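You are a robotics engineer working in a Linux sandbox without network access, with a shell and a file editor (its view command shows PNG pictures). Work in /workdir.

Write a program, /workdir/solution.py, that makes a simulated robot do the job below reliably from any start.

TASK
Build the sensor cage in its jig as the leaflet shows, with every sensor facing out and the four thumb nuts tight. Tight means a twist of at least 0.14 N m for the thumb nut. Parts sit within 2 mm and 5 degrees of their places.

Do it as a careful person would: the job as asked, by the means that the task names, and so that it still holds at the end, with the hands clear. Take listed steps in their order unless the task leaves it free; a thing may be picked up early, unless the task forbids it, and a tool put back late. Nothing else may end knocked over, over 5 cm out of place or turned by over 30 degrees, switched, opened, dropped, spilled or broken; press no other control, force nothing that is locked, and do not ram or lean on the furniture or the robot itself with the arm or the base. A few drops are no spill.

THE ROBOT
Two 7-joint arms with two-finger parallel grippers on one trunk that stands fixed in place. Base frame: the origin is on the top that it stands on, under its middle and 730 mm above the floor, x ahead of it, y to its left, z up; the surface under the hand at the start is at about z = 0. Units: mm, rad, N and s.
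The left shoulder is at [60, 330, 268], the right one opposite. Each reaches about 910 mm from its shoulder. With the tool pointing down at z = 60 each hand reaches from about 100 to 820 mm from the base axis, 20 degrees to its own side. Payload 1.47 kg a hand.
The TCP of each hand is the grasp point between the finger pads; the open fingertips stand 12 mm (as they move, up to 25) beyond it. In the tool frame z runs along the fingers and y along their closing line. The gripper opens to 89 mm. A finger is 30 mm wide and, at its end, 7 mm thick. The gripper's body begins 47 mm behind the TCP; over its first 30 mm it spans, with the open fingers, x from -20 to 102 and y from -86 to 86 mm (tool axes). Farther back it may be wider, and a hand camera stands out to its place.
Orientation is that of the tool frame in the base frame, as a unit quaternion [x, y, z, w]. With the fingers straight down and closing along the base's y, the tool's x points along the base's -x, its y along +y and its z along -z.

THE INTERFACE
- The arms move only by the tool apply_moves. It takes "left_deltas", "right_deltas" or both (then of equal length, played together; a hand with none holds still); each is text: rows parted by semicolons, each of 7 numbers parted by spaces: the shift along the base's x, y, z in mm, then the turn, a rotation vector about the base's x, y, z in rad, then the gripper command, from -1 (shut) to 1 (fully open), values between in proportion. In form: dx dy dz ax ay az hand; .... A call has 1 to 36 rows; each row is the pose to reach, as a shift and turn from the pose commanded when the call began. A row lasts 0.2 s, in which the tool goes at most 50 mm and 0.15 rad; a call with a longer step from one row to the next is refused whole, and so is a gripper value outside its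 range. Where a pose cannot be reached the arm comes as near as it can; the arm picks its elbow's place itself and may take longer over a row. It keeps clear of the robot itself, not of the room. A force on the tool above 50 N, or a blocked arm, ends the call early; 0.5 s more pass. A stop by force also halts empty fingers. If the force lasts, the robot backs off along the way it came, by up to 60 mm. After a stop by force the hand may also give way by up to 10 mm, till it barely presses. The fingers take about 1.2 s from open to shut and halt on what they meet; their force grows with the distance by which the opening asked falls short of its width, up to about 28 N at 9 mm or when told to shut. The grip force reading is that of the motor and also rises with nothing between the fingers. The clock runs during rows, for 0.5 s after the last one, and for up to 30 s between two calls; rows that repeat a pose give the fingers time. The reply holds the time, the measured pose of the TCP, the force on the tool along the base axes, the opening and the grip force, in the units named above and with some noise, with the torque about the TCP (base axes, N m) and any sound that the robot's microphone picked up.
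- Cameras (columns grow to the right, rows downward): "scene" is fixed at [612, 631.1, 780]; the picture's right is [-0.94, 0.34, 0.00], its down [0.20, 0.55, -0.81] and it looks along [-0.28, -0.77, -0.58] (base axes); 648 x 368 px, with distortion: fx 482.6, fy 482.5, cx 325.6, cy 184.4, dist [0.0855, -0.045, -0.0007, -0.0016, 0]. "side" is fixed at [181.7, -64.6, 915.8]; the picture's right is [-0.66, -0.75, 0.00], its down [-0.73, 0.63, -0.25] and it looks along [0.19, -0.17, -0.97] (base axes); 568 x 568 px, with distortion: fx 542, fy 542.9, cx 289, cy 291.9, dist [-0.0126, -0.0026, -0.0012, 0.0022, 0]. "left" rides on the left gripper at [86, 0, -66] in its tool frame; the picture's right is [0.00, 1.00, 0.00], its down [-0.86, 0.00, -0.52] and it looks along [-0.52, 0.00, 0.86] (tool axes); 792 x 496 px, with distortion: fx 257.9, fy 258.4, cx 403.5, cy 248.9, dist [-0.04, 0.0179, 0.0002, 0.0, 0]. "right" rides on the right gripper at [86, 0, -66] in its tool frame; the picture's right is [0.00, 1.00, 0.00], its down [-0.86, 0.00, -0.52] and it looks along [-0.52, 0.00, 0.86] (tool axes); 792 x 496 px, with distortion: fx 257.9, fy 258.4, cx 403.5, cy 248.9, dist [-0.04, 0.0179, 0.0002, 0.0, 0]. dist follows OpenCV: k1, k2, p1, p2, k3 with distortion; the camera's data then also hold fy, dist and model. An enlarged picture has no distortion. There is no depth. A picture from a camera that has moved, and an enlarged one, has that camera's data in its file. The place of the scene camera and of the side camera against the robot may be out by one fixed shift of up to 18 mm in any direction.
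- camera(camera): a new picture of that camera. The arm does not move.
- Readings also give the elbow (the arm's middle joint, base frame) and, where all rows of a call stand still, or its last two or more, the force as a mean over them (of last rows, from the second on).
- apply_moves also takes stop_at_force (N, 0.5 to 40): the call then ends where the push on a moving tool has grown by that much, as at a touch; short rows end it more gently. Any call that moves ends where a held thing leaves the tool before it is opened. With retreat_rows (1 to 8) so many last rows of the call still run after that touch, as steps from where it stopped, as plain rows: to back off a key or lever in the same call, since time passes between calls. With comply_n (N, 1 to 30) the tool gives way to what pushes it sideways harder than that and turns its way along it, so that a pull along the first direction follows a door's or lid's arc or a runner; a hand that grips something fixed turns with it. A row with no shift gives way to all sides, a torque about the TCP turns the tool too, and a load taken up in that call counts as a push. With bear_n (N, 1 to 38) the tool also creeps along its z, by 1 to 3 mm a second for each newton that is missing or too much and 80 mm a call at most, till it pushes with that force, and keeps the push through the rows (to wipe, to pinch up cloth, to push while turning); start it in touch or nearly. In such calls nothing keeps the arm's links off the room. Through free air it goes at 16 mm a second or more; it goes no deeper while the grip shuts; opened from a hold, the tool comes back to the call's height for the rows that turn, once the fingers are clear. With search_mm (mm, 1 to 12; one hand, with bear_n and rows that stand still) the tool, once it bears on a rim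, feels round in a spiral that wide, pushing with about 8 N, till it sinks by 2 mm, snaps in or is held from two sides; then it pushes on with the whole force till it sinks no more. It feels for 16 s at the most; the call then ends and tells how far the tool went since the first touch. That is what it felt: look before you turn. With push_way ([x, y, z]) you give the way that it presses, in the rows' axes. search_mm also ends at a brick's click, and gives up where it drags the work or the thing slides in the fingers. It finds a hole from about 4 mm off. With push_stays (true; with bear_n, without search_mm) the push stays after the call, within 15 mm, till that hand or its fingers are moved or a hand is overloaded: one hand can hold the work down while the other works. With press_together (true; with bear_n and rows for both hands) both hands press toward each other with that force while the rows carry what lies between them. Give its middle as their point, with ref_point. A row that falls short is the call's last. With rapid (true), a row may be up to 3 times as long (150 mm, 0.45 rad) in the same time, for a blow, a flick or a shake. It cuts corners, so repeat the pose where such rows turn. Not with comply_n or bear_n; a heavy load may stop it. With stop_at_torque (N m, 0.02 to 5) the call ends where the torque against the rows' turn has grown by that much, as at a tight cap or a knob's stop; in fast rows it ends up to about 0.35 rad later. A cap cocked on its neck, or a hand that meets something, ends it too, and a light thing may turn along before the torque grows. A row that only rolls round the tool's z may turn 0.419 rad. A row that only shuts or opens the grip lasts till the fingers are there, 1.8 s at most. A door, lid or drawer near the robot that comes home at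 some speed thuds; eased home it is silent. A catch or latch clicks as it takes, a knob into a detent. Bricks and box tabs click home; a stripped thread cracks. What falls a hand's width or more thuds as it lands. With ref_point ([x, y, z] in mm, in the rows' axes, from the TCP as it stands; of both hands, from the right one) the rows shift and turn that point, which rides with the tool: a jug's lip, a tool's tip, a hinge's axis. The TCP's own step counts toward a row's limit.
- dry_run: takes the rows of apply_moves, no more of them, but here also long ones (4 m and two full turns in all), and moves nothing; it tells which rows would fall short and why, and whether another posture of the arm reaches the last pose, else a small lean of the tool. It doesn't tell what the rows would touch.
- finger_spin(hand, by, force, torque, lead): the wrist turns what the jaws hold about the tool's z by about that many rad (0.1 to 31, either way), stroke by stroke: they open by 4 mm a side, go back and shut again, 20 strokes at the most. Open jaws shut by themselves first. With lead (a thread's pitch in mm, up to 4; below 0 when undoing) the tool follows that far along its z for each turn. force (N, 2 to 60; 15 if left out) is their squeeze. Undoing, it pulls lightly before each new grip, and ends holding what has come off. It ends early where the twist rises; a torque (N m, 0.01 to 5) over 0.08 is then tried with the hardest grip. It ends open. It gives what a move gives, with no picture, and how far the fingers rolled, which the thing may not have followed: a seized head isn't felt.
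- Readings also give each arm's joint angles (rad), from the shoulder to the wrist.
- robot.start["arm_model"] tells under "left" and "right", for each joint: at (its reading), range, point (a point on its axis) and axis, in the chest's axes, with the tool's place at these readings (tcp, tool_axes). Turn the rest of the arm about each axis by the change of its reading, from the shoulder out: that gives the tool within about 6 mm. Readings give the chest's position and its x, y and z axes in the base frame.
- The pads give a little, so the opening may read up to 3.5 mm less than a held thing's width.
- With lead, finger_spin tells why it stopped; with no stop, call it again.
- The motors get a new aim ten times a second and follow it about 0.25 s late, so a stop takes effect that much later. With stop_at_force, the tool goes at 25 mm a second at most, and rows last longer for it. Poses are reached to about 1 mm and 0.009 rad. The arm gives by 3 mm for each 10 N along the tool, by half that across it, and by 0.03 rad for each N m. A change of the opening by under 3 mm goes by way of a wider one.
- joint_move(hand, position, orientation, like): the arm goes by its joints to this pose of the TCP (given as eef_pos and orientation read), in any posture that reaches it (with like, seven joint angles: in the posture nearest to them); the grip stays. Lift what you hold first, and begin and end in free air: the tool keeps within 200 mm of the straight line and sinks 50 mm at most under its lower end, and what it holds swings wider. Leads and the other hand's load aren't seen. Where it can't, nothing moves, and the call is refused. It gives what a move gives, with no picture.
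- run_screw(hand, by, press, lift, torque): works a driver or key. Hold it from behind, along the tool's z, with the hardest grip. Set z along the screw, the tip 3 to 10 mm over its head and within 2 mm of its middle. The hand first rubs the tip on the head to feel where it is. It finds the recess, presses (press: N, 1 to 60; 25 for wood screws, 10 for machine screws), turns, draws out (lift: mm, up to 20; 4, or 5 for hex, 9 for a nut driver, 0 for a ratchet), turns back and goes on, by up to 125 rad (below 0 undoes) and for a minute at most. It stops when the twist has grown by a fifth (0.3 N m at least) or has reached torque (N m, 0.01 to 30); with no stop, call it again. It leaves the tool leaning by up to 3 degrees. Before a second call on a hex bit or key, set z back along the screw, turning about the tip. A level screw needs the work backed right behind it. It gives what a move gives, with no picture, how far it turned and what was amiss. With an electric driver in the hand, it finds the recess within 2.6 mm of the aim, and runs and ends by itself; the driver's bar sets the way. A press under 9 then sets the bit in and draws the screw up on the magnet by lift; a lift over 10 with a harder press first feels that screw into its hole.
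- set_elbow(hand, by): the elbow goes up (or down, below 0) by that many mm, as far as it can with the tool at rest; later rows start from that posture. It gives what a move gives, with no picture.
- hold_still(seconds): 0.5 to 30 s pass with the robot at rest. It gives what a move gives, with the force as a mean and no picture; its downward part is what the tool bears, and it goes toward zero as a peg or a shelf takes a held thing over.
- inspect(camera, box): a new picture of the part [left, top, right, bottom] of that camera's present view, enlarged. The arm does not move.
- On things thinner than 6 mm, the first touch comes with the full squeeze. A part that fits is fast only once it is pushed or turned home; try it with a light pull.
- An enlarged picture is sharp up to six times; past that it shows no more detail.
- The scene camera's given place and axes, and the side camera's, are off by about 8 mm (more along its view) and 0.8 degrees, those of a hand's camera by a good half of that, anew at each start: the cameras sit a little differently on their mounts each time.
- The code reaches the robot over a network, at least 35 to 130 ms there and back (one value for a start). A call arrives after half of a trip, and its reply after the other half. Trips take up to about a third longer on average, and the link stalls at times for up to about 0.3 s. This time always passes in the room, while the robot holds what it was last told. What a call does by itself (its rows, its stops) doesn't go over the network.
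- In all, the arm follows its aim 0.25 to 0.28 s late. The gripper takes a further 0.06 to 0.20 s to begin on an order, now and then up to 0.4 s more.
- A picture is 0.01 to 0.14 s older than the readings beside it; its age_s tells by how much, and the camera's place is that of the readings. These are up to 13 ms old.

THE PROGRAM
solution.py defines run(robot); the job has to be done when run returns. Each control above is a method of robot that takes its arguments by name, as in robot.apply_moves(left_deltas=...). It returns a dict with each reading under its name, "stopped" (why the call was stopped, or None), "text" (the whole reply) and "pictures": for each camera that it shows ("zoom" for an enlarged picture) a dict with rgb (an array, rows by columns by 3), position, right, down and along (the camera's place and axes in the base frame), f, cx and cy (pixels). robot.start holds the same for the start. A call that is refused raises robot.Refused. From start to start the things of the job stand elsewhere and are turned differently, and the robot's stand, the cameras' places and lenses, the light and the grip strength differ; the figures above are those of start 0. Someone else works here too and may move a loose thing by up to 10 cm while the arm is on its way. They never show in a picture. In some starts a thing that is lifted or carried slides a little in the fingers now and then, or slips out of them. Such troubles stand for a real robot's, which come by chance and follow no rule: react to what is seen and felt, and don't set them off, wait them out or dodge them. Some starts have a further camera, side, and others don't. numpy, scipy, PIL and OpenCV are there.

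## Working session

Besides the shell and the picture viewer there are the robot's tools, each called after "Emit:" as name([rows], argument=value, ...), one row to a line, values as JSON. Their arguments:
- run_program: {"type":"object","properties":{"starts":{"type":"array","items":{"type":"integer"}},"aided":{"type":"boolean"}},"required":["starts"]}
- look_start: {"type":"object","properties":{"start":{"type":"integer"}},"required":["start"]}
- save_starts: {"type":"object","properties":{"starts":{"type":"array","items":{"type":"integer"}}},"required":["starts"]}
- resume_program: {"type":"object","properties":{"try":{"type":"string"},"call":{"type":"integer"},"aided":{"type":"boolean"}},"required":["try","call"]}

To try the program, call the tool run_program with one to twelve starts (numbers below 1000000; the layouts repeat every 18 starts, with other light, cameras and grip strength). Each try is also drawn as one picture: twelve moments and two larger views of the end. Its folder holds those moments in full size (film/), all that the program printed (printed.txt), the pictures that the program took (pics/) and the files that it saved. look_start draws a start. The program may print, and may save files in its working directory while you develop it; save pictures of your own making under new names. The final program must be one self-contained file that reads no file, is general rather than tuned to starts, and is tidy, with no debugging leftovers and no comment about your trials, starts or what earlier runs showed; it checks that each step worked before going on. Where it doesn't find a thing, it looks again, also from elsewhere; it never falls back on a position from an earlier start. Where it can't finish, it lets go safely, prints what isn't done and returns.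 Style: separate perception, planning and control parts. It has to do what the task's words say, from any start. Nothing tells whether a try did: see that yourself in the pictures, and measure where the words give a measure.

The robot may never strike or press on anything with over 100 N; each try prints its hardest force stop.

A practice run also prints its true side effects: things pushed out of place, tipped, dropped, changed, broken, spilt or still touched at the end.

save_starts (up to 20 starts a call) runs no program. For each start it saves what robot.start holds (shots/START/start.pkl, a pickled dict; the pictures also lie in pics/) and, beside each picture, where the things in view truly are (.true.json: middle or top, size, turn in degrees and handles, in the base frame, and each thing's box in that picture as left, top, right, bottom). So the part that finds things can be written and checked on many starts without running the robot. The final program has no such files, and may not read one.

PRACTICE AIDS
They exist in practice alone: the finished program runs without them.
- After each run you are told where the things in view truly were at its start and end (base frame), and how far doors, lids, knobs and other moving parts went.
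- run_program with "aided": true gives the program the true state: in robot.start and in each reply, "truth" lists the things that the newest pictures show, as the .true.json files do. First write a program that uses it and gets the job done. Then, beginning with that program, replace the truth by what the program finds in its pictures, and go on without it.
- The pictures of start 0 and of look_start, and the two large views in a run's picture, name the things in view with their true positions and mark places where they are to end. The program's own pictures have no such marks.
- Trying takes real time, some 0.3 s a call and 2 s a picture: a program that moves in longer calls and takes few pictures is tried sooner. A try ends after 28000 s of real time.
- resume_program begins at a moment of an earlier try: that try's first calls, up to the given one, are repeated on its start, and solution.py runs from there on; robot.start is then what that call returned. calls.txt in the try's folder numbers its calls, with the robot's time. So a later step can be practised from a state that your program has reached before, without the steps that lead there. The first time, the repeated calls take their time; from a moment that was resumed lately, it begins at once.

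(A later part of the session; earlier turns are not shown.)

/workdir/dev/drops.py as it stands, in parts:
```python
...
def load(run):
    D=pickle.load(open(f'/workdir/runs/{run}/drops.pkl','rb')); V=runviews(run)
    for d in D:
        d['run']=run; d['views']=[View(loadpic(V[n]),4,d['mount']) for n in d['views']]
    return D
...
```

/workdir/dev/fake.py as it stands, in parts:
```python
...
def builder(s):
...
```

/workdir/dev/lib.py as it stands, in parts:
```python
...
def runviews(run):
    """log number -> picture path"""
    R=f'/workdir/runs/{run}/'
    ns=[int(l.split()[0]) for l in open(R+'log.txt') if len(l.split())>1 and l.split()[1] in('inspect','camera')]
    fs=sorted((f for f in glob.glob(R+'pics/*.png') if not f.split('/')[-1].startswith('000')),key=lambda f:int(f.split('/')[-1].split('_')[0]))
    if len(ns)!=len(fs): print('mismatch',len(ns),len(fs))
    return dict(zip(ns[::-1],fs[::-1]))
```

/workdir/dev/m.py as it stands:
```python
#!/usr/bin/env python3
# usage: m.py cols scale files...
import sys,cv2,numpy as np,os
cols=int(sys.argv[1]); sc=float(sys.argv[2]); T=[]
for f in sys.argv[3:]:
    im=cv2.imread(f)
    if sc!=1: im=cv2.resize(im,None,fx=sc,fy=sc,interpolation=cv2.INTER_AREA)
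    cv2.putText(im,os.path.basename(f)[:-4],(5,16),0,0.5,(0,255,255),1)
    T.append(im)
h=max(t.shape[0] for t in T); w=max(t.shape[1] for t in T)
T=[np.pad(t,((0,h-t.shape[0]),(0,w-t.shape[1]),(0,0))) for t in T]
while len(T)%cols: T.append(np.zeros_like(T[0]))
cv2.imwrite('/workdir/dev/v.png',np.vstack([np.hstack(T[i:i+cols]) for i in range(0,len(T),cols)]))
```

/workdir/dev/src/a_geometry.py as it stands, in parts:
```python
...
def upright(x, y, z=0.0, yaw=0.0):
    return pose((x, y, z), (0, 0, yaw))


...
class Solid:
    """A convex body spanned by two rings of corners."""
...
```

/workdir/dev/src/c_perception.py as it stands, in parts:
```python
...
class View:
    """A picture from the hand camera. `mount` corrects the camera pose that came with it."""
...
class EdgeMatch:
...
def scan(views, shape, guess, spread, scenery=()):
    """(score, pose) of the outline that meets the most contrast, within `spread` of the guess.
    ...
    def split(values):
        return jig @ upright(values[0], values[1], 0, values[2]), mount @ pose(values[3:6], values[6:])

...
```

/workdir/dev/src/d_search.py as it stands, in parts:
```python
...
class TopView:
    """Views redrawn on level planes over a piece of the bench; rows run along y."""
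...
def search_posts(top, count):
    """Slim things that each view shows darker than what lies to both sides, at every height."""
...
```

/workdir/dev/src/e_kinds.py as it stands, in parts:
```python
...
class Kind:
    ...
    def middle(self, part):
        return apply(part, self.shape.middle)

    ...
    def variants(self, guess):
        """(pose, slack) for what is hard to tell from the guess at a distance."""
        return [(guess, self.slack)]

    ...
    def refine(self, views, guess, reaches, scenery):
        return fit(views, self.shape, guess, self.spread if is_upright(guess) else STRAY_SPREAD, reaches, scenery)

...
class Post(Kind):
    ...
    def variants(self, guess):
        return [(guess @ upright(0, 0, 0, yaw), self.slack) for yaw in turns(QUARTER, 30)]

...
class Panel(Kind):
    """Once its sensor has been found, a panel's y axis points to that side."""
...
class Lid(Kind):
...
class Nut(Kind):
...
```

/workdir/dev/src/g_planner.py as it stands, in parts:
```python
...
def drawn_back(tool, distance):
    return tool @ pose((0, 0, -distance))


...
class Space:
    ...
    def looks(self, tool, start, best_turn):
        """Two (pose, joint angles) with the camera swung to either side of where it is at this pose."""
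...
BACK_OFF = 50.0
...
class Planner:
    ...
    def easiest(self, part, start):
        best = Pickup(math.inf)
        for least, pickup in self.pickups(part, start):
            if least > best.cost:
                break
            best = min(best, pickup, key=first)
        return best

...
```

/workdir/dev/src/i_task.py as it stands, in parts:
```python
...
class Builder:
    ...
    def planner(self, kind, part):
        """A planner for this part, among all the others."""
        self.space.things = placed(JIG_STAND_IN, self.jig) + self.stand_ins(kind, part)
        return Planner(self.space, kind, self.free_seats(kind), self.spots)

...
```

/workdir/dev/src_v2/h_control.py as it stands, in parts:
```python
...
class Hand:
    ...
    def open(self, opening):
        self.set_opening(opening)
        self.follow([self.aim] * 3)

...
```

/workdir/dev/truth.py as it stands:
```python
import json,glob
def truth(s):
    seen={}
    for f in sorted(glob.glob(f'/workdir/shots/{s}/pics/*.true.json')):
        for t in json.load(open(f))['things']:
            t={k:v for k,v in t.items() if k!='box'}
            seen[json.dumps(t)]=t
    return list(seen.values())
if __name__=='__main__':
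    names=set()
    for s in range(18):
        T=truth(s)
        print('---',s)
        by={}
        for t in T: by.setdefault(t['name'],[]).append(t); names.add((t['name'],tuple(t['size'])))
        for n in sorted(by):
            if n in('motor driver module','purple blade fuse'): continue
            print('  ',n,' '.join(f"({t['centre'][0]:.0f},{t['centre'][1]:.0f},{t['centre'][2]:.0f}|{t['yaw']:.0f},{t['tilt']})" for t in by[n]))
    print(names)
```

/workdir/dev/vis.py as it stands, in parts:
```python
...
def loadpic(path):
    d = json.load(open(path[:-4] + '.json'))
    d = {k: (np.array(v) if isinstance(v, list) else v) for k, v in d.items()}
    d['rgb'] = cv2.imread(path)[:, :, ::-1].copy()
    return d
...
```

```bash
cd /workdir/dev; R=../runs/018_start120; python m.py 1 0.6 $R/fit005.jpg $R/fit010.jpg $R/fit012.jpg $R/fit021.jpg; ./lg 018_start120 44 56
```

```text
 HOLD 3 moved [-0.58 0.04 -0.19] [-0.09 -0.25 0.02] sup [0.69 0.69 0.68] 
 DELIVER 0.99 seat 0 [330.49 -255.66 10.5] z [0. 0. 1.] tool [330.49 -255.33 81.62] yaw -90.0 up [0. -0.16] [0.13 -0.64 0.12 2.72 0.09 1.07 1.76] off [0. 0. 0.] [0. 0. -0.]
45 85s joint deliver>travel [330.4 -254.5 189.2] F [-0.4 1.4 -0.1] T [0.07 -0.07 -0.01] w 14.6 28.3 el -341 [0.14 -0.65 0.12 2.72 0.09 1.06 1.76] 
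46 86s apply deliver>insert>enter sf8 [329.9 -254.8 177.] F [-1. 1. -1.2] T [0.08 0.04 0.] w 14.6 27.4 el -340 
 HOLD 4 moved [-2.03 -0.14 2.41] [0.32 -2.15 0.02] sup [0.58 0.62 0.52] USED
48 88s apply deliver>insert>enter [331.3 -255.7 173.1] F [-1. 1.3 0.2] T [0.06 0.06 0.02] w 14.6 28.5 el -338 
49 92s apply deliver>insert>enter sf5 [330.7 -255.1 163.] F [1.7 2.1 -0.5] T [0.01 -0.02 -0.02] w 14.6 27.2 el -336 
50 96s apply deliver>insert sf12 [331.2 -254.1 128.9] F [-1.2 3. 2.2] T [0.1 0.02 -0.04] w 15.1 28.0 el -335 stopped in row 12 F
51 97s apply release [330.3 -256.3 128.6] F [-0.15 0.75 0.5] T [-0.02 0.02 -0.01] w 28.5 0.1 el -335 
52 98s apply release [330.8 -255.3 179.] F [0.3 0.3 -0.2] T [-0.02 -0.03 0.] w 28.5 0.0 el -337 
=== STEP corner post fitted []
53 100s joint examine>travel [330.6 -256. 165.3] F [-0.7 -0.5 -0.1] T [0.01 -0.01 0.01] w 28.5 0.1 el -342 [0.17 -0.6 0.1 2.77 0.07 0.98 1.08] 
55 103s joint examine>travel [330.4 -256. 165.2] F [0.3 -0.1 0.2] T [0. 0.01 -0.02] w 28.5 0.0 el -337 [0.12 -0.61 0.15 2.77 0.1 0.98 2.46] 
 LOCATE 5 corner post [54, 56] [327.32 -250.41 45.58] yaw 40.1 z [0.03 -0.03 1.] moved [-3.17 5.26 -2.92] [2.41 1.01 40.02] sup 0.28
 TROUBLE examine it is not where it was expected
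```

View /workdir/dev/v.png

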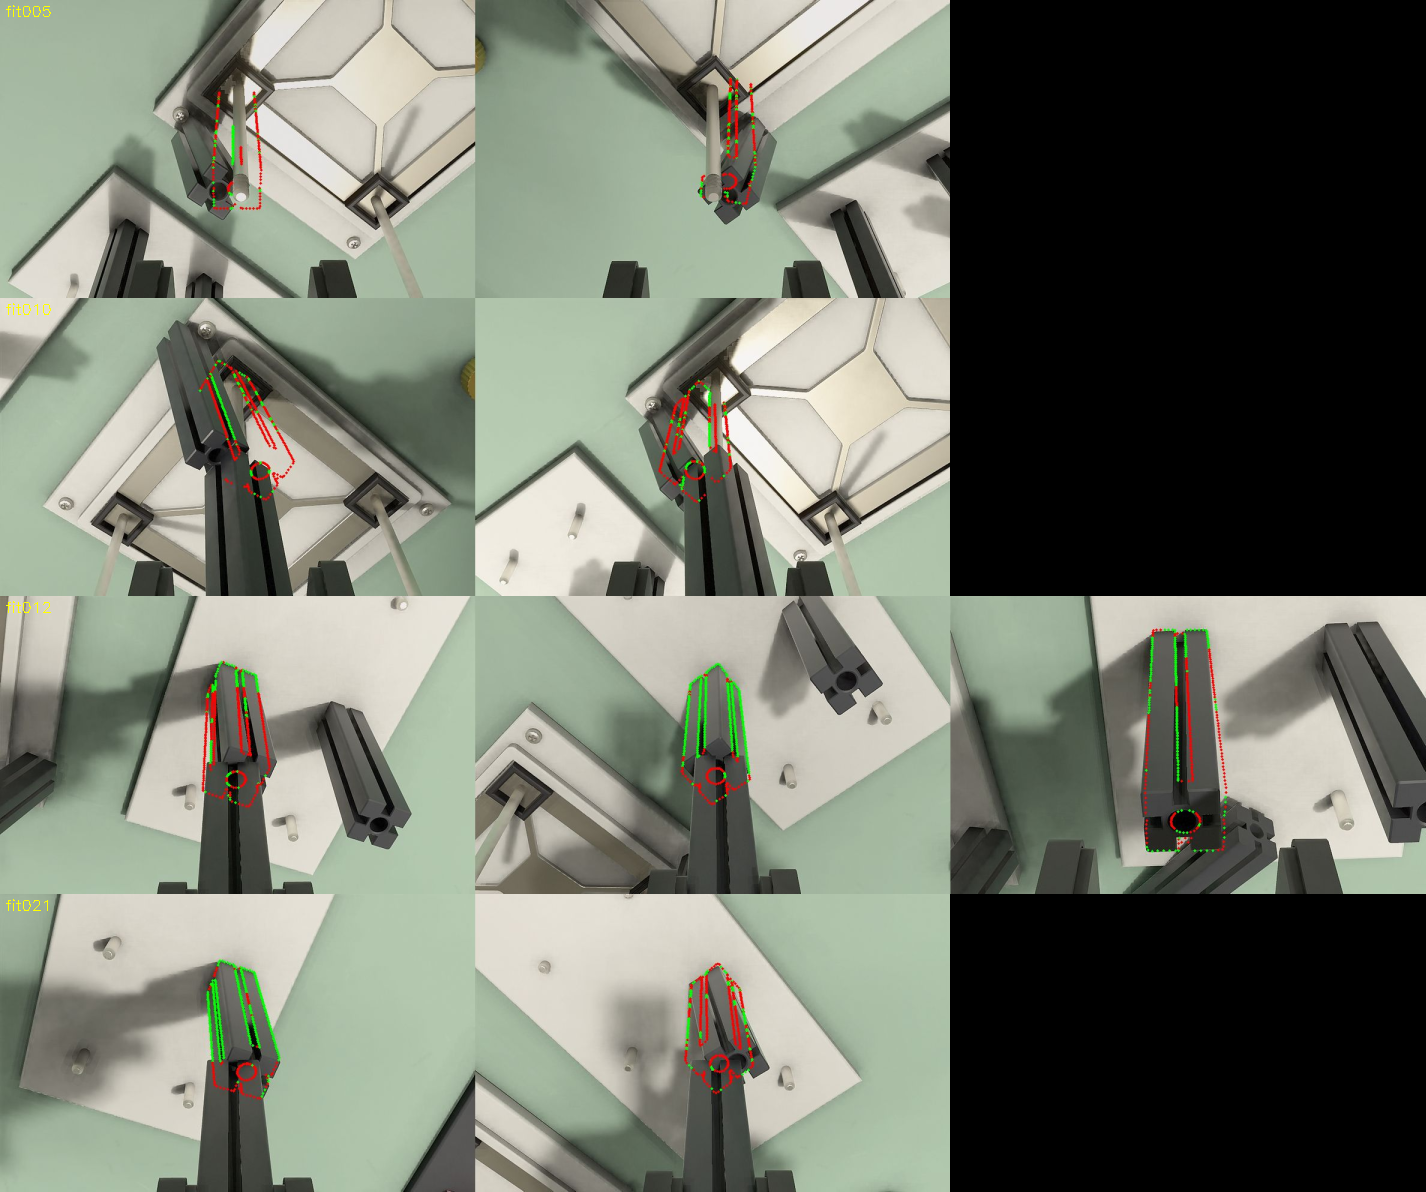

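```bash
cd /workdir/dev; R=../runs/018_start120; python m.py 2 0.8 $R/fit003.jpg $R/fit004.jpg $R/fit008.jpg $R/fit009.jpg; ./lg 018_start120 38 44;  ./lg 018_start120 82 91; ./lg 018_start120 120 129 | grep -v "^ DEL"
```

```text
 FIT [38] moved [-0.01 0.54 -0.51] [-0.3 -0.06 0.14] sup 0.96
 FIT 2 [33, 35, 38] moved [-0.01 0.01 0.06] [-0.03 -0.09 0.01] sup 0.92
39 74s apply pick>approach [324. -111.3 118.7] F [-0.1 0.8 0.] T [-0.01 -0.02 0.] w 27.5 0.0 el -335 
40 77s apply pick>approach sf6 [324.9 -110.5 78.9] F [0.6 -0.2 -0.3] T [-0.02 0. -0.02] w 27.5 0.1 el -316 
41 79s apply pick [324.8 -110.5 78.9] F [-0.26 -0.08 0.16] T [-0.02 -0.01 0.01] w 14.6 28.0 el -316 
42 81s apply pick sf15 [324.3 -111.1 98.6] F [-0.8 -0.5 -0.1] T [0. 0.03 0.03] w 14.6 28.3 el -324 
43 83s apply pick>rise [324.1 -112. 189.7] F [-0.6 -0.7 -0.2] T [0. 0. -0.01] w 14.6 28.1 el -350 
 HOLD 3 moved [-0.58 0.04 -0.19] [-0.09 -0.25 0.02] sup [0.69 0.69 0.68] 
 DELIVER 0.99 seat 0 [330.49 -255.66 10.5] z [0. 0. 1.] tool [330.49 -255.33 81.62] yaw -90.0 up [0. -0.16] [0.13 -0.64 0.12 2.72 0.09 1.07 1.76] off [0. 0. 0.] [0. 0. -0.]
 HOLD 8 moved [-1.03 -0.04 0.57] [0.18 0.22 -0.07] sup [0.94 0.94 0.94] USED
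 DELIVER 0.78 seat 0 [330.49 -255.66 10.5] z [0. 0. 1.] tool [331.66 -255.6 81.6] yaw -0.0 up [0.33 0.18] [0.23 -0.63 0.04 2.71 0.02 1.07 0.25] off [-0. -0. -0.01] [-0. 0. -0.]
83 175s joint deliver>travel [331.7 -255.6 187.9] F [-0.6 -0.5 -0.5] T [0. 0.01 0.01] w 15.3 28.2 el -356 [0.22 -0.62 0.04 2.71 0.03 1.06 0.25] 
84 176s apply deliver>insert>enter sf8 [331.2 -255.9 176.9] F [-0.9 -0.2 0.1] T [0. 0.04 0.01] w 15.3 27.6 el -355 
 HOLD 9 moved [-0.44 0.03 0.37] [-0.05 0.38 -0.05] sup [0.95 0.95 0.95] 
86 178s apply deliver>insert>enter [331.5 -255.9 170.6] F [-0.6 -0.6 0.7] T [0.01 0. 0.] w 15.3 28.3 el -356 
87 182s apply deliver>insert>enter sf5 [331.8 -255.6 161.3] F [0.2 -0.1 0.2] T [0.05 0.07 0.03] w 15.3 27.9 el -352 
88 184s apply deliver>insert sf12 [333.3 -255.5 152.5] F [-0.6 -0.8 2.1] T [-0.06 0.04 -0.02] w 14.7 28.0 el -352 stopped in row 5 F
89 186s apply release [332.4 -256. 152.4] F [0. -0.17 0.26] T [0. 0.03 0.01] w 28.1 0.0 el -350 
90 187s apply release [331.6 -255.5 202.] F [0.2 0. -0.3] T [-0.02 0.02 -0.01] w 28.1 0.0 el -359 
=== STEP corner post fitted []
91 189s joint examine>travel [330.4 -256. 165.2] F [0.1 0.3 0.3] T [-0.01 0.01 -0.01] w 28.1 0.1 el -357 [0.24 -0.6 0.03 2.77 0.02 0.98 -0.45] 
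 HOLD 13 moved [-0.79 -0.02 1.06] [0.16 0.17 -0.05] sup [0.92 0.93 0.93] USED
121 266s joint deliver>travel [330.4 -254.8 188.5] F [-0.3 -0.4 0.3] T [0.01 0. 0.] w 15.2 27.8 el -360 [0.24 -0.64 0.03 2.72 0.02 1.06 -1.31] 
122 268s apply deliver>insert>enter sf8 [329.5 -254.4 177.4] F [0.5 0.5 -0.7] T [0.02 0. 0.] w 15.2 28.1 el -356 
 HOLD 14 moved [-0.81 0.04 0.77] [0.01 0.6 0.01] sup [0.96 0.96 0.96] USED
124 270s apply deliver>insert>enter [330.4 -253.8 172.] F [-0.9 0.1 -0.4] T [-0.01 0.01 0.] w 15.2 28.1 el -357 
125 273s apply deliver>insert>enter sf5 [330.1 -253.4 161.9] F [0.7 -1. -0.7] T [-0.05 -0.02 0.01] w 15.2 27.7 el -358 
126 275s apply deliver>insert sf12 [331.1 -253.3 153.3] F [-1.1 -1.2 0.8] T [-0.07 0.09 0.] w 14.7 27.7 el -354 stopped in row 5 F
127 276s apply release [330.8 -252.4 153.2] F [-0.16 -0.44 0.14] T [0. -0.02 0.04] w 28.0 0.1 el -355 
128 278s apply release [329.9 -254.1 204.] F [0.1 0.2 -0.2] T [0.03 -0.01 0.02] w 28.4 0.1 el -362 
=== STEP corner post fitted []
129 280s joint examine>travel [330.3 -255.5 164.7] F [-0.1 0.2 0.8] T [0.03 0.02 0.01] w 27.9 0.1 el -359 [0.26 -0.6 0.01 2.77 0.01 0.98 -2.01] 
```

View /workdir/dev/v.png

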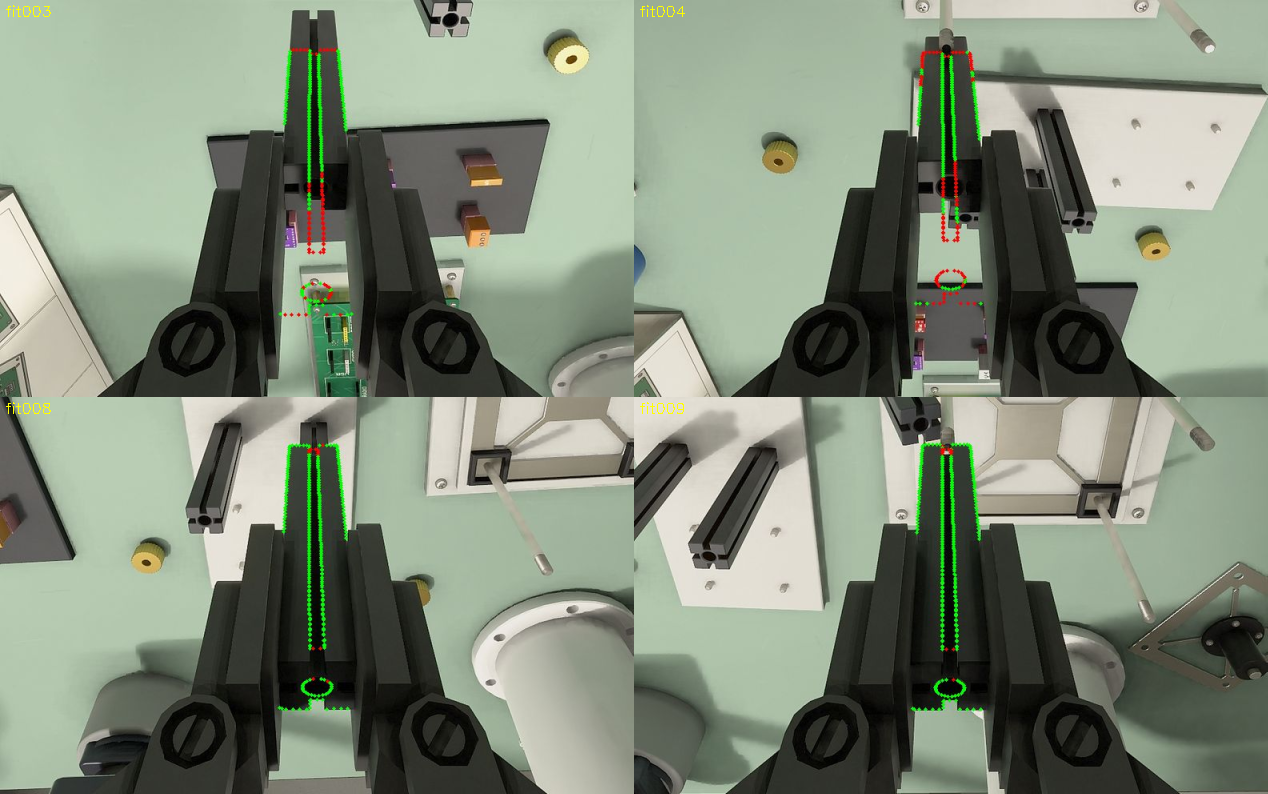

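```bash
cd /workdir/dev; grep -m14 "SIGHT" ../runs/018_start120/log.txt | sed -E 's/ +/ /g'| head -12 | tr '\n' ';'; echo; L=../runs/018_start121/log.txt;  awk '/STEP thumb/{f=1} f' $L | grep "STEP\|LOCATE\|PLAN\|DELIVER\|TROUBLE\|HUNTED\|REFUSED\|finge" | sed -E 's/ +/ /g; s/\[ /[/g; s/ \]/]/g' | cut -c1-215 | head -64
```

```text
 SIGHT [ 270. -156. 45.] z [-0. 0. 1.] sup 0.82; SIGHT [ 322. -159. 45.] z [-0.01 -0. 1. ] sup 0.78; SIGHT [ 273. -108. 45.] z [-0. -0. 1.] sup 0.82; SIGHT [ 304. -552. 11.] z [-0.04 1. 0.01] sup 0.47; SIGHT [351. 4. 1.] z [ 1. 0. -0.] sup 0.17; SIGHT [ 439. -584. 23.] z [-0.28 0.94 0.21] sup 0.26; SIGHT [ 332. -247. 45.] z [-0.01 0.02 1. ] sup 0.33; SIGHT [ 453. -565. 20.] z [ 0.99 0.09 -0.07] sup 0.36; SIGHT [ 324. -346. 42.] z [0.04 0. 1. ] sup 0.24; SIGHT [ 242. -350. 55.] z [0.08 0.15 0.99] sup 0.20; SIGHT [ 270. -111. 8.] z [-0.61 0.76 -0.24] sup 0.16; SIGHT [-95. -60. 25.] z [0.07 1. 0.03] sup 0.30;
=== STEP thumb nut fitted []
 LOCATE 46 thumb nut [281, 283] [426.29 -223.49 7.53] yaw -7.2 z [-0.01 0.01 1.] moved [0.52 0.39 -2.47] [-0.35 -0.35 -7.17] sup 0.89
 PLAN 3.35 0.46 [426.29 -223.49 29.02] yaw -97.2 up [-0. 0.] w 19.3 [0. 0. 7.5] [0.15 -0.25 0.12 2.42 0.04 0.98 1.95] 11s
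 DELIVER 3.22 seat 0 [279.82 -305.93 88.5] z [0. 0. 1.] tool [279.91 -306.16 115.41] yaw -67.6 up [-0.03 0.07] [0.08 -0.93 0.03 2.86 0.02 1.21 1.27] off [0. 0. 0.] [0. -0. -0.]
298 659s finge deliver>insert {'by': 3.2, 'force': 15, 'torque': 0.22, 'lead': 0.8} [280.8 -305.8 119.9] F [0.11 -0.05 0.08] T [0.01 -0.01 0.02] w 30.8 0.1 el -320 fingers rolled: 3.194 | strokes: 3
=== STEP thumb nut fitted []
 LOCATE 50 thumb nut [303, 305] [280.2 -305.99 99.69] yaw 22.4 z [-0. 0.01 1.] moved [0.38 -0.05 5.19] [-0.62 -0.17 -0.] sup 0.89
311 742s finge tighten {'by': 31, 'force': 15, 'torque': 0.22, 'lead': 0.8} [280.6 -305.3 117.9] F [0.05 -0.22 -0.17] T [0.01 0.02 0.01] w 31.0 0.1 el -196 fingers rolled: 17.802 | strokes: 7
312 801s finge tighten {'by': 31, 'force': 15, 'torque': 0.22, 'lead': 0.8} [279.7 -305.4 116.3] F [-0.11 0.04 0.16] T [-0.01 -0.01 -0.02] w 30.5 0.1 el -193 fingers rolled: 15.708 | strokes: 6
313 826s finge tighten {'by': 31, 'force': 15, 'torque': 0.22, 'lead': 0.8} [280. -305.1 116.1] F [0.17 0.03 0.01] T [0. 0. -0.02] w 29.0 0.1 el -300 the twist at the wrist rose to the torque asked for fingers rolle
=== STEP thumb nut fitted []
 LOCATE 52 thumb nut [318, 320] [279.83 -306.41 94.92] yaw -2.1 z [0.03 0.01 1.] moved [0.02 -0.48 0.42] [-0.74 1.56 -2.03] sup 0.85
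=== STEP thumb nut fitted [0]
 LOCATE 53 thumb nut [322, 324] [366.04 -350.38 6.68] yaw -0.0 z [0. 0.01 1.] moved [0.27 -0.5 -3.32] [-0.56 0.24 0.] sup 0.87
 PLAN 2.94 0.65 [366.04 -350.38 28.17] yaw -67.5 up [0. 0.] w 19.3 [0. 0. 7.5] [-0.27 -0.54 0.19 2.64 0.11 1.03 1.01] 8s
 DELIVER 2.64 seat 3 [279.71 -393.93 88.5] z [0. 0. 1.] tool [279.47 -393.33 115.5] yaw -67.6 up [-0.06 0.15] [-0.27 -0.89 -0.01 2.84 -0.01 1.19 0.91] off [0. 0. 0.] [-0. -0. -0.]
339 903s finge deliver>insert {'by': 3.2, 'force': 15, 'torque': 0.22, 'lead': 0.8} [279.7 -393.8 119.9] F [-0.03 -0.15 0.12] T [0. -0.02 -0.03] w 30.7 0.0 el -233 fingers rolled: 3.194 | strokes: 3
=== STEP thumb nut fitted [0]
 LOCATE 57 thumb nut [344, 346] [279.2 -393.99 99.21] yaw 0.0 z [0. 0.01 1.] moved [-0.51 -0.06 4.71] [-0.75 -0.05 -22.43] sup 0.94
352 987s finge tighten {'by': 31, 'force': 15, 'torque': 0.22, 'lead': 0.8} [279.9 -394. 118.] F [0.19 0.12 0.12] T [-0.01 0.02 -0.01] w 29.1 0.1 el -97 fingers rolled: 18.5 | strokes: 7
353 1046s finge tighten {'by': 31, 'force': 15, 'torque': 0.22, 'lead': 0.8} [280. -393.6 116.6] F [0.01 0.09 -0.01] T [-0.03 -0.01 -0.01] w 29.1 0.2 el -96 fingers rolled: 15.708 | strokes: 6
354 1070s finge tighten {'by': 31, 'force': 15, 'torque': 0.22, 'lead': 0.8} [279.7 -394. 116.1] F [-0.11 0.19 0.01] T [0. -0.01 -0.02] w 29.1 0.1 el -241 the twist at the wrist rose to the torque asked for fingers 
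=== STEP thumb nut fitted [0]
 LOCATE 59 thumb nut [359, 361] [279.54 -394.32 94.58] yaw -0.0 z [-0. 0.01 1.] moved [-0.18 -0.39 0.08] [-0.46 0.03 90.06] sup 0.86
=== STEP thumb nut fitted [0, 3]
 TROUBLE examine it is not where it was expected
-- joint_move REFUSED hunt>hunt>look_round>ring>travel it found no way there; nothing moved [-13.46 -91.05 240.] [2.32 -0.87 -0.35 2.66 -0.28 1.33 -0.21]
-- joint_move REFUSED hunt>hunt>look_round>ring>travel it found no way there; nothing moved [-13.46 -91.05 240.] [2.32 -0.87 -0.35 2.66 -0.28 1.33 -0.21]
-- joint_move REFUSED hunt>hunt>look_round>ring>travel it found no way there; nothing moved [-13.46 -91.05 240.] [2.32 -0.87 -0.35 2.66 -0.28 1.33 -0.21]
 TROUBLE hunt>hunt>look_round>ring>travel the arm found no way there
 HUNTED thumb nut [31.77 -237.88 10.] [(array([31., -238., 6.]), array([-0., -0., 1.])), (array([364., -189., 5.]), array([-0.1, 0.1, 1.]))] 70s
=== STEP thumb nut fitted [0, 3]
 LOCATE 60 thumb nut [385, 387] [31.02 -237.58 7.26] yaw -0.0 z [-0.01 0.01 1.] moved [-0.03 0.91 1.7] [-2.53 0.6 -0.05] sup 0.95
 PLAN 41.46 5.56 [30.62 -236.61 33.17] yaw 112.5 up [-11.44 27.68] w 19.3 [0. 0. 7.5] [2.09 -0.73 -0.14 2.74 -0.07 1.68 0.06] 128s
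 DELIVER 35.9 seat None [385.77 -349.88 0.07] z [0. 0. 1.] tool [378.54 -357.1 31.02] yaw 45.0 up [3.96 3.96] [-0.06 -0.42 0.02 2.55 -0.07 1.08 -0.79] off [0. 0. 1.72] [18.23 -18.23 -0.]
=== STEP thumb nut fitted [0, 3]
 LOCATE 64 thumb nut [407, 409] [387.57 -347.74 6.9] yaw -45.0 z [-0. -0.01 1.] moved [1.81 2.14 0.83] [0.55 -0.01 -0.] sup 0.87
 PLAN 22.85 11.35 [387.57 -347.74 28.4] yaw -67.5 up [-0. -0.] w 19.3 [0. 0. 7.5] [-1.33 0.42 1.56 2.1 2.66 -1.09 -1.49] 129s
 DELIVER 11.66 seat 2 [191.71 -393.83 88.5] z [0. 0. 1.] tool [191.62 -393.59 115.84] yaw -67.6 up [0.07 -0.18] [0.63 -0.81 -0.59 2.71 2.69 -1.18 -1.59] off [0. 0. 0.] [0. 0. -0.]
-- joint_move REFUSED deliver>travel it found no way there; nothing moved [191.62 -393.59 190.47] [0.63 -0.81 -0.59 2.71 2.69 -1.18 -1.59]
-- joint_move REFUSED deliver>travel it found no way there; nothing moved [259.24 -387.4 229.62] [0.99 -0.71 -0.83 2.44 2.66 -1.26 -1.59]
-- joint_move REFUSED deliver>travel it found no way there; nothing moved [358.27 -363.62 280.01] [1.54 -0.56 -1.17 2.03 2.62 -1.38 -1.46]
 TROUBLE deliver>travel the arm found no way there
=== STEP thumb nut fitted [0, 3]
 LOCATE 68 thumb nut [431, 433] [387.72 -348.1 6.97] yaw -38.6 z [-0.01 -0.02 1.] moved [0.14 -0.35 0.07] [0.41 -0.62 6.38] sup 0.92
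 PLAN 23.55 11.19 [387.72 -348.1 28.47] yaw -61.1 up [-0. -0.] w 19.3 [0. 0. 7.5] [-1.33 0.43 1.57 2.1 2.65 -1.09 -1.59] 138s
 DELIVER 12.13 seat 2 [191.71 -393.83 88.5] z [0. 0. 1.] tool [191.53 -393.75 116.64] yaw -22.6 up [-0.02 0.01] [0.63 -0.81 -0.59 2.71 2.69 -1.18 -2.37] off [0. 0. 0.] [0. 0. -0.]
-- joint_move REFUSED deliver>travel it found no way there; nothing moved [191.53 -393.75 190.42] [0.63 -0.81 -0.59 2.71 2.69 -1.18 -2.37]
-- joint_move REFUSED deliver>travel it found no way there; nothing moved [259.17 -387.32 229.67] [0.99 -0.71 -0.82 2.44 2.66 -1.26 -2.37]
-- joint_move REFUSED deliver>travel it found no way there; nothing moved [358.27 -363.62 280.01] [1.54 -0.56 -1.17 2.03 2.62 -1.38 -1.55]
 TROUBLE deliver>travel the arm found no way there
=== STEP thumb nut fitted [0, 3]
 LOCATE 72 thumb nut [455, 457] [387.38 -348.01 7.18] yaw 0.0 z [-0. -0.01 1.] moved [-0.33 0.08 0.21] [-0.81 -0.2 38.62] sup 0.93
 PLAN 24.66 11.23 [387.38 -348.01 28.68] yaw -67.5 up [-0. -0.] w 19.3 [0. 0. 7.5] [-1.33 0.42 1.56 2.1 2.66 -1.09 -1.49] 146s
 DELIVER 13.35 seat 1 [191.82 -305.83 88.5] z [0. 0. 1.] tool [192.44 -306.08 116.03] yaw -22.6 up [-0.21 0.09] [0.95 -0.73 -0.42 2.72 2.83 -1.12 -1.98] off [0. 0. 0.] [0. 0. -0.]
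-- joint_move REFUSED deliver>travel it found no way there; nothing moved [259.33 -311.77 235.5] [1.18 -0.66 -0.72 2.45 2.75 -1.22 -1.98]
-- joint_move REFUSED deliver>travel it found no way there; nothing moved [358.27 -363.62 280.01] [1.54 -0.56 -1.17 2.03 2.62 -1.38 -1.46]
 TROUBLE deliver>travel the arm found no way there
=== STEP thumb nut fitted [0, 3]
 LOCATE 76 thumb nut [479, 481] [388. -347.32 6.68] yaw -7.1 z [-0.01 -0.02 1.] moved [0.62 0.69 -0.51] [0.59 -0.15 -7.1] sup 0.93
 PLAN 25.34 11.07 [388. -347.32 28.17] yaw -119.6 up [0. -0.] w 19.3 [0. 0. 7.5] [-1.32 0.43 1.57 2.1 2.65 -1.09 -0.57] 149s
 DELIVER 13.94 seat 2 [191.71 -393.83 88.5] z [0. 0. 1.] tool [191.33 -393.98 116.84] yaw -157.6 up [-0.2 -0.08] [0.62 -0.81 -0.59 2.71 2.69 -1.18 -0.03] off [0. 0. 0.] [0. -0. 0.]
-- joint_move REFUSED deliver>travel it found no way there; nothing moved [191.33 -393.98 190.47] [0.62 -0.81 -0.59 2.71 2.69 -1.18 -0.03]
-- joint_move REFUSED deliver>travel it found no way there; nothing moved [258.98 -387.69 229.78] [0.98 -0.71 -0.82 2.44 2.66 -1.26 -0.03]
```

```bash
cd /workdir/dev; cat > data.py <<'E'
from lib import *
KINDS={k.name:k for k in (Post(),Panel(),Lid(),Nut())}
def entries(tag,runs='*'):
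    for f in sorted(glob.glob(f'/workdir/runs/{runs}/data.pkl')):
        run=f.split('/')[-2]; P=runviews(run)
        for d in pickle.load(open(f,'rb')):
            if d['tag']==tag:
                d['run']=run; d['K']=KINDS[d['kind']]
                d['V']=lambda d=d,P=P:[View(loadpic(P[n]),o,d['mount']) for n,o in d['views']]
                if 'scenery' in d: d['scenery']=[Solid(*s) for s in d['scenery']]
                yield d
E
cat > t1.py <<'E'
from data import *
d=next(entries('hunt','018_start120')); V=d['V'](); J=d['jig']
top=TopView(V,J[:2,3]-(380,340),J[:2,3]+(250,380),2.0)
print([(round(s,2),x.round(),y.round()) for s,x,y,_ in search_posts(top,10)])
K=d['K']
for g,sl in K.variants(upright(332,-235,8)):
    s,P=scan(V,K.shape,g,(6,6,5,.03,.03,.3)); print(round(s,2),K.middle(P),K.refine(V,P,(2,1.2),[])[0])
from fake import builder
b=builder(13); k=b.kinds[3]
for z in (0,4):
    g=upright(31.77,-237.88,z); b.loose[k]=[]; e=b.planner(k,g).easiest(g,np.array([-.27,-.89,0,2.84,0,1.19,.9])); print(e.cost,e.angles)
    if e.tool is not None: print(b.space.looks(drawn_back(e.tool,BACK_OFF),e.angles,.7))
E
python t1.py | cut -c1-300; grep -h "HOLD\|STEP" ../runs/018_start121/log.txt | sed -E 's/ +/ /g; s/\[ /[/g; s/ \]/]/g; s/fitted.*//' | uniq | awk '/HOLD/{print k,$0} /STEP/{k=$3}' | head -26; grep -h "LOCATE\|SENSOR" ../runs/018_start121/log.txt | sed -E 's/ +/ /g; s/\[ /[/g; s/ \]/]/g' | head -26 | cut -c1-170
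```

```text
[(0.97, np.float64(273.0), np.float64(-108.0)), (0.92, np.float64(271.0), np.float64(-156.0)), (0.88, np.float64(323.0), np.float64(-158.0)), (0.49, np.float64(335.0), np.float64(-242.0)), (0.25, np.float64(465.0), np.float64(-578.0)), (0.19, np.float64(325.0), np.float64(-342.0)), (0.19, np.float64
0.12 [ 332.48 -238.98   41.15] 0.3305475504322767
0.14 [ 332.84 -231.4    45.64] 0.30646173149309913
0.21 [ 333.62 -244.2    43.95] 0.31263719034179993
5.671906582243501 [ 1.94 -0.69 -0.01  2.8  -0.02  1.59 -0.03]
[]
5.1531956487535036 [ 1.94 -0.69 -0.01  2.8  -0.02  1.59 -0.03]
[]
corner  HOLD 3 moved [-0.51 0.08 1.14] [-0.3 0.32 0.08] sup [0.96 0.96 0.96] USED
corner  HOLD 4 moved [-0.31 -0.01 0.44] [0.04 0.42 0.] sup [0.96 0.96 0.96] 
corner  HOLD 8 moved [-1.13 -0.08 0.6] [0.19 0.28 0.05] sup [0.95 0.95 0.95] USED
corner  HOLD 9 moved [-0.41 0. 0.39] [-0.04 0.3 -0.03] sup [0.95 0.95 0.95] 
corner  HOLD 13 moved [-0.16 -0.02 0.76] [-0.08 0.59 0.01] sup [0.96 0.94 0.94] 
corner  HOLD 14 moved [-0.2 -0.02 0.76] [-0.09 0.67 0.02] sup [0.96 0.96 0.96] 
corner  HOLD 18 moved [-0.51 0.08 0.31] [-0.3 0.51 0.08] sup [0.94 0.94 0.94] 
corner  HOLD 19 moved [-0.58 0.06 0.36] [-0.27 0.65 0.08] sup [0.95 0.95 0.95] 
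sensor  HOLD 23 moved [-0.24 0.08 -0.4] [-0.1 -0.21 0.04] sup [0.91 0.91 0.91] 
sensor  HOLD 24 moved [-0.4 0.05 -0.37] [-0.08 -0.36 0.01] sup [0.99 0.99 0.99] 
sensor  HOLD 28 moved [0.02 0.09 0.1] [-0.14 -0.01 0.12] sup [0.97 0.97 0.97] 
sensor  HOLD 29 moved [0.14 0.07 -0.11] [-0.12 0.11 0.07] sup [0.99 0.99 0.99] 
sensor  HOLD 33 moved [-0.15 0. -0.42] [0.05 0.03 -0.01] sup [0.95 0.95 0.95] 
sensor  HOLD 34 moved [-0.07 0.01 -0.37] [0.02 0.05 -0.01] sup [0.93 0.93 0.93] 
sensor  HOLD 38 moved [0. -0.07 0.23] [0.04 0. -0.02] sup [0.77 0.77 0.77] 
sensor  HOLD 39 moved [-0.03 -0.08 0.23] [0.04 -0.01 -0.01] sup [0.91 0.86 0.91] 
slip  HOLD 43 moved [-0.52 -0.12 -0.07] [0.05 0.27 -0.] sup [0.78 0.67 0.67] 
slip  HOLD 44 moved [-0.6 -0.17 -0.02] [-0.01 0.23 -0.04] sup [0.79 0.79 0.79] 
thumb  HOLD 48 moved [-0.42 0.03 0.32] [-0. -0.43 -0.02] sup [0.98 0.96 0.97] 
thumb  HOLD 49 moved [-0.31 0.06 0.19] [0.02 -0.57 -0.01] sup [0.92 0.89 0.91] 
thumb  HOLD 55 moved [-0.21 0.02 -0.1] [0.02 -0.09 0.01] sup [0.97 0.96 0.96] 
thumb  HOLD 56 moved [-0.29 0.01 -0.03] [0.02 -0.11 -0.] sup [0.98 0.97 0.97] 
thumb  HOLD 62 moved [-0.37 0.04 0.26] [-0.04 -0.15 0.04] sup [0.95 0.97 0.96] 
thumb  HOLD 63 moved [-0.33 0.06 0.24] [-0.04 -0.24 0.04] sup [0.96 0.97 0.99] 
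thumb  HOLD 66 moved [-0.45 0.01 0.37] [-0. -0.32 0.01] sup [0.97 0.97 0.95] 
thumb  HOLD 67 moved [-0.46 0.01 0.38] [-0. -0.26 0.01] sup [0.9 0.97 0.95] 
 LOCATE 1 corner post [33, 35] [234.77 -213.78 47.16] yaw 17.5 z [-0. 0. 1.] moved [-1. 2.1 1.16] [-0.09 -0.1 17.52] sup 0.87
 LOCATE 5 corner post [56, 58] [280.22 -305.74 48.58] yaw 0.2 z [0. 0. 1.] moved [0.4 0.19 0.08] [-0.07 0.01 0.28] sup 0.78
 LOCATE 6 corner post [60, 62] [219.11 -168.83 46.54] yaw 18.9 z [-0. 0. 1.] moved [-2.65 3.04 0.54] [-0.02 -0.04 18.87] sup 0.95
 LOCATE 10 corner post [83, 85] [279.01 -394.32 48.75] yaw -0.1 z [-0. 0. 1.] moved [-0.7 -0.39 0.25] [-0.01 -0.05 -0.04] sup 0.86
 LOCATE 11 corner post [87, 89] [267.96 -152.37 47.18] yaw 18.7 z [-0. 0. 1.] moved [-1.8 -2.49 1.18] [-0.03 -0.02 18.67] sup 0.93
 LOCATE 15 corner post [110, 112] [192.09 -305.3 48.48] yaw 89.5 z [-0. 0. 1.] moved [0.27 0.53 -0.02] [-0.06 0.02 89.55] sup 0.92
 LOCATE 16 corner post [114, 116] [283.27 -197.6 46.43] yaw 18.9 z [-0. 0. 1.] moved [-2.49 2.28 0.43] [-0.05 -0.08 18.94] sup 0.93
 LOCATE 20 corner post [137, 139] [192.11 -393.76 48.73] yaw -0.5 z [-0. 0. 1.] moved [0.39 0.07 0.23] [-0.09 -0.05 -0.44] sup 0.90
 LOCATE 21 sensor panel [141, 143] [442.66 -484.33 39.28] yaw 83.8 z [-0.03 0. 1.] moved [-0.81 -0.81 -1.72] [-0.22 -1.83 -0.15] sup 0.54
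 SENSOR 0.232
 LOCATE 25 sensor panel [164, 166] [280.33 -349.94 50.83] yaw -90.1 z [-0. 0. 1.] moved [0.56 -0.01 0.33] [-0.01 -0.01 -0.07] sup 0.76
 SENSOR 0.239
 LOCATE 26 sensor panel [168, 170] [406.35 -480.07 41.75] yaw 83.3 z [-0.01 0. 1.] moved [-1.31 -0.31 0.75] [-0.28 -0.5 -0.65] sup 0.55
 SENSOR 0.244
 LOCATE 30 sensor panel [191, 193] [236.85 -306.47 51.01] yaw 0.2 z [-0. 0. 1.] moved [1.03 -0.59 0.51] [-0. -0.04 0.24] sup 0.76
 SENSOR 0.317
 LOCATE 31 sensor panel [195, 197] [369.45 -476.6 39.51] yaw 83.5 z [-0.1 -0. 1.] moved [-2.41 -0.6 -1.49] [0.26 -5.49 -0.49] sup 0.50
 SENSOR 0.242
 LOCATE 35 sensor panel [219, 221] [235.37 -393.57 51.05] yaw 179.9 z [-0. 0. 1.] moved [-0.34 0.31 0.55] [-0.08 -0.11 -0.02] sup 0.78
 SENSOR 0.163
 LOCATE 36 sensor panel [223, 225] [333.65 -471.53 41.73] yaw 83.2 z [-0.05 0. 1.] moved [-2.41 0.71 0.73] [-0.15 -2.97 -0.82] sup 0.73
 SENSOR 0.275
 LOCATE 40 sensor panel [247, 249] [191.67 -348.89 50.59] yaw 90.0 z [0. 0. 1.] moved [-0.1 0.93 0.09] [-0.13 0.02 0.04] sup 0.78
 SENSOR 0.295
 LOCATE 41 slip ring panel [253, 255] [5.94 -525.89 17.46] yaw 49.6 z [0. -0. 1.] moved [0.18 -0.01 0.21] [0.18 0.16 -0.42] sup 0.69
 LOCATE 45 slip ring panel [276, 278] [235.82 -350.2 103.44] yaw 179.8 z [-0. 0. 1.] moved [0.05 -0.32 -0.31] [-0.14 -0.24 -0.14] sup 0.71
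```

```bash
cd /workdir/dev; R=../runs/018_start121; python m.py 1 0.75 $R/fit021.jpg $R/fit031.jpg; grep -A3 "LOCATE 21\|LOCATE 26\|LOCATE 31" $R/log.txt >/dev/null; grep "FIT " $R/log.txt | sed -n 9,16p | sed -E 's/ +/ /g'
```

```text
 FIT [146] moved [-1.04 0.22 -0. ] [-0.06 -0.65 -1.05] sup 0.72
 FIT 22 [141, 143, 146] moved [-0.57 0.29 -0.05] [ 0.2 -0.82 -0.34] sup 0.57
 FIT [173] moved [-0.33 -0.14 -0.09] [-0.01 -0.16 0.42] sup 0.95
 FIT 27 [168, 170, 173] moved [-0.33 0.33 0.33] [ 0. -0.02 0.35] sup 0.75
 FIT [201] moved [-0.61 -0.05 -0.06] [ 0.24 1.33 -0.87] sup 0.48
 FIT 32 [195, 197, 201] moved [-0.03 0.04 0.24] [ 0.2 0.2 -0.21] sup 0.49
 FIT [228] moved [ 0.12 -0.25 0.01] [ 0.02 0.12 -0.34] sup 0.70
 FIT 37 [223, 225, 228] moved [ 0.5 -0.21 -0.02] [-0.03 -0.89 0.05] sup 0.48
```

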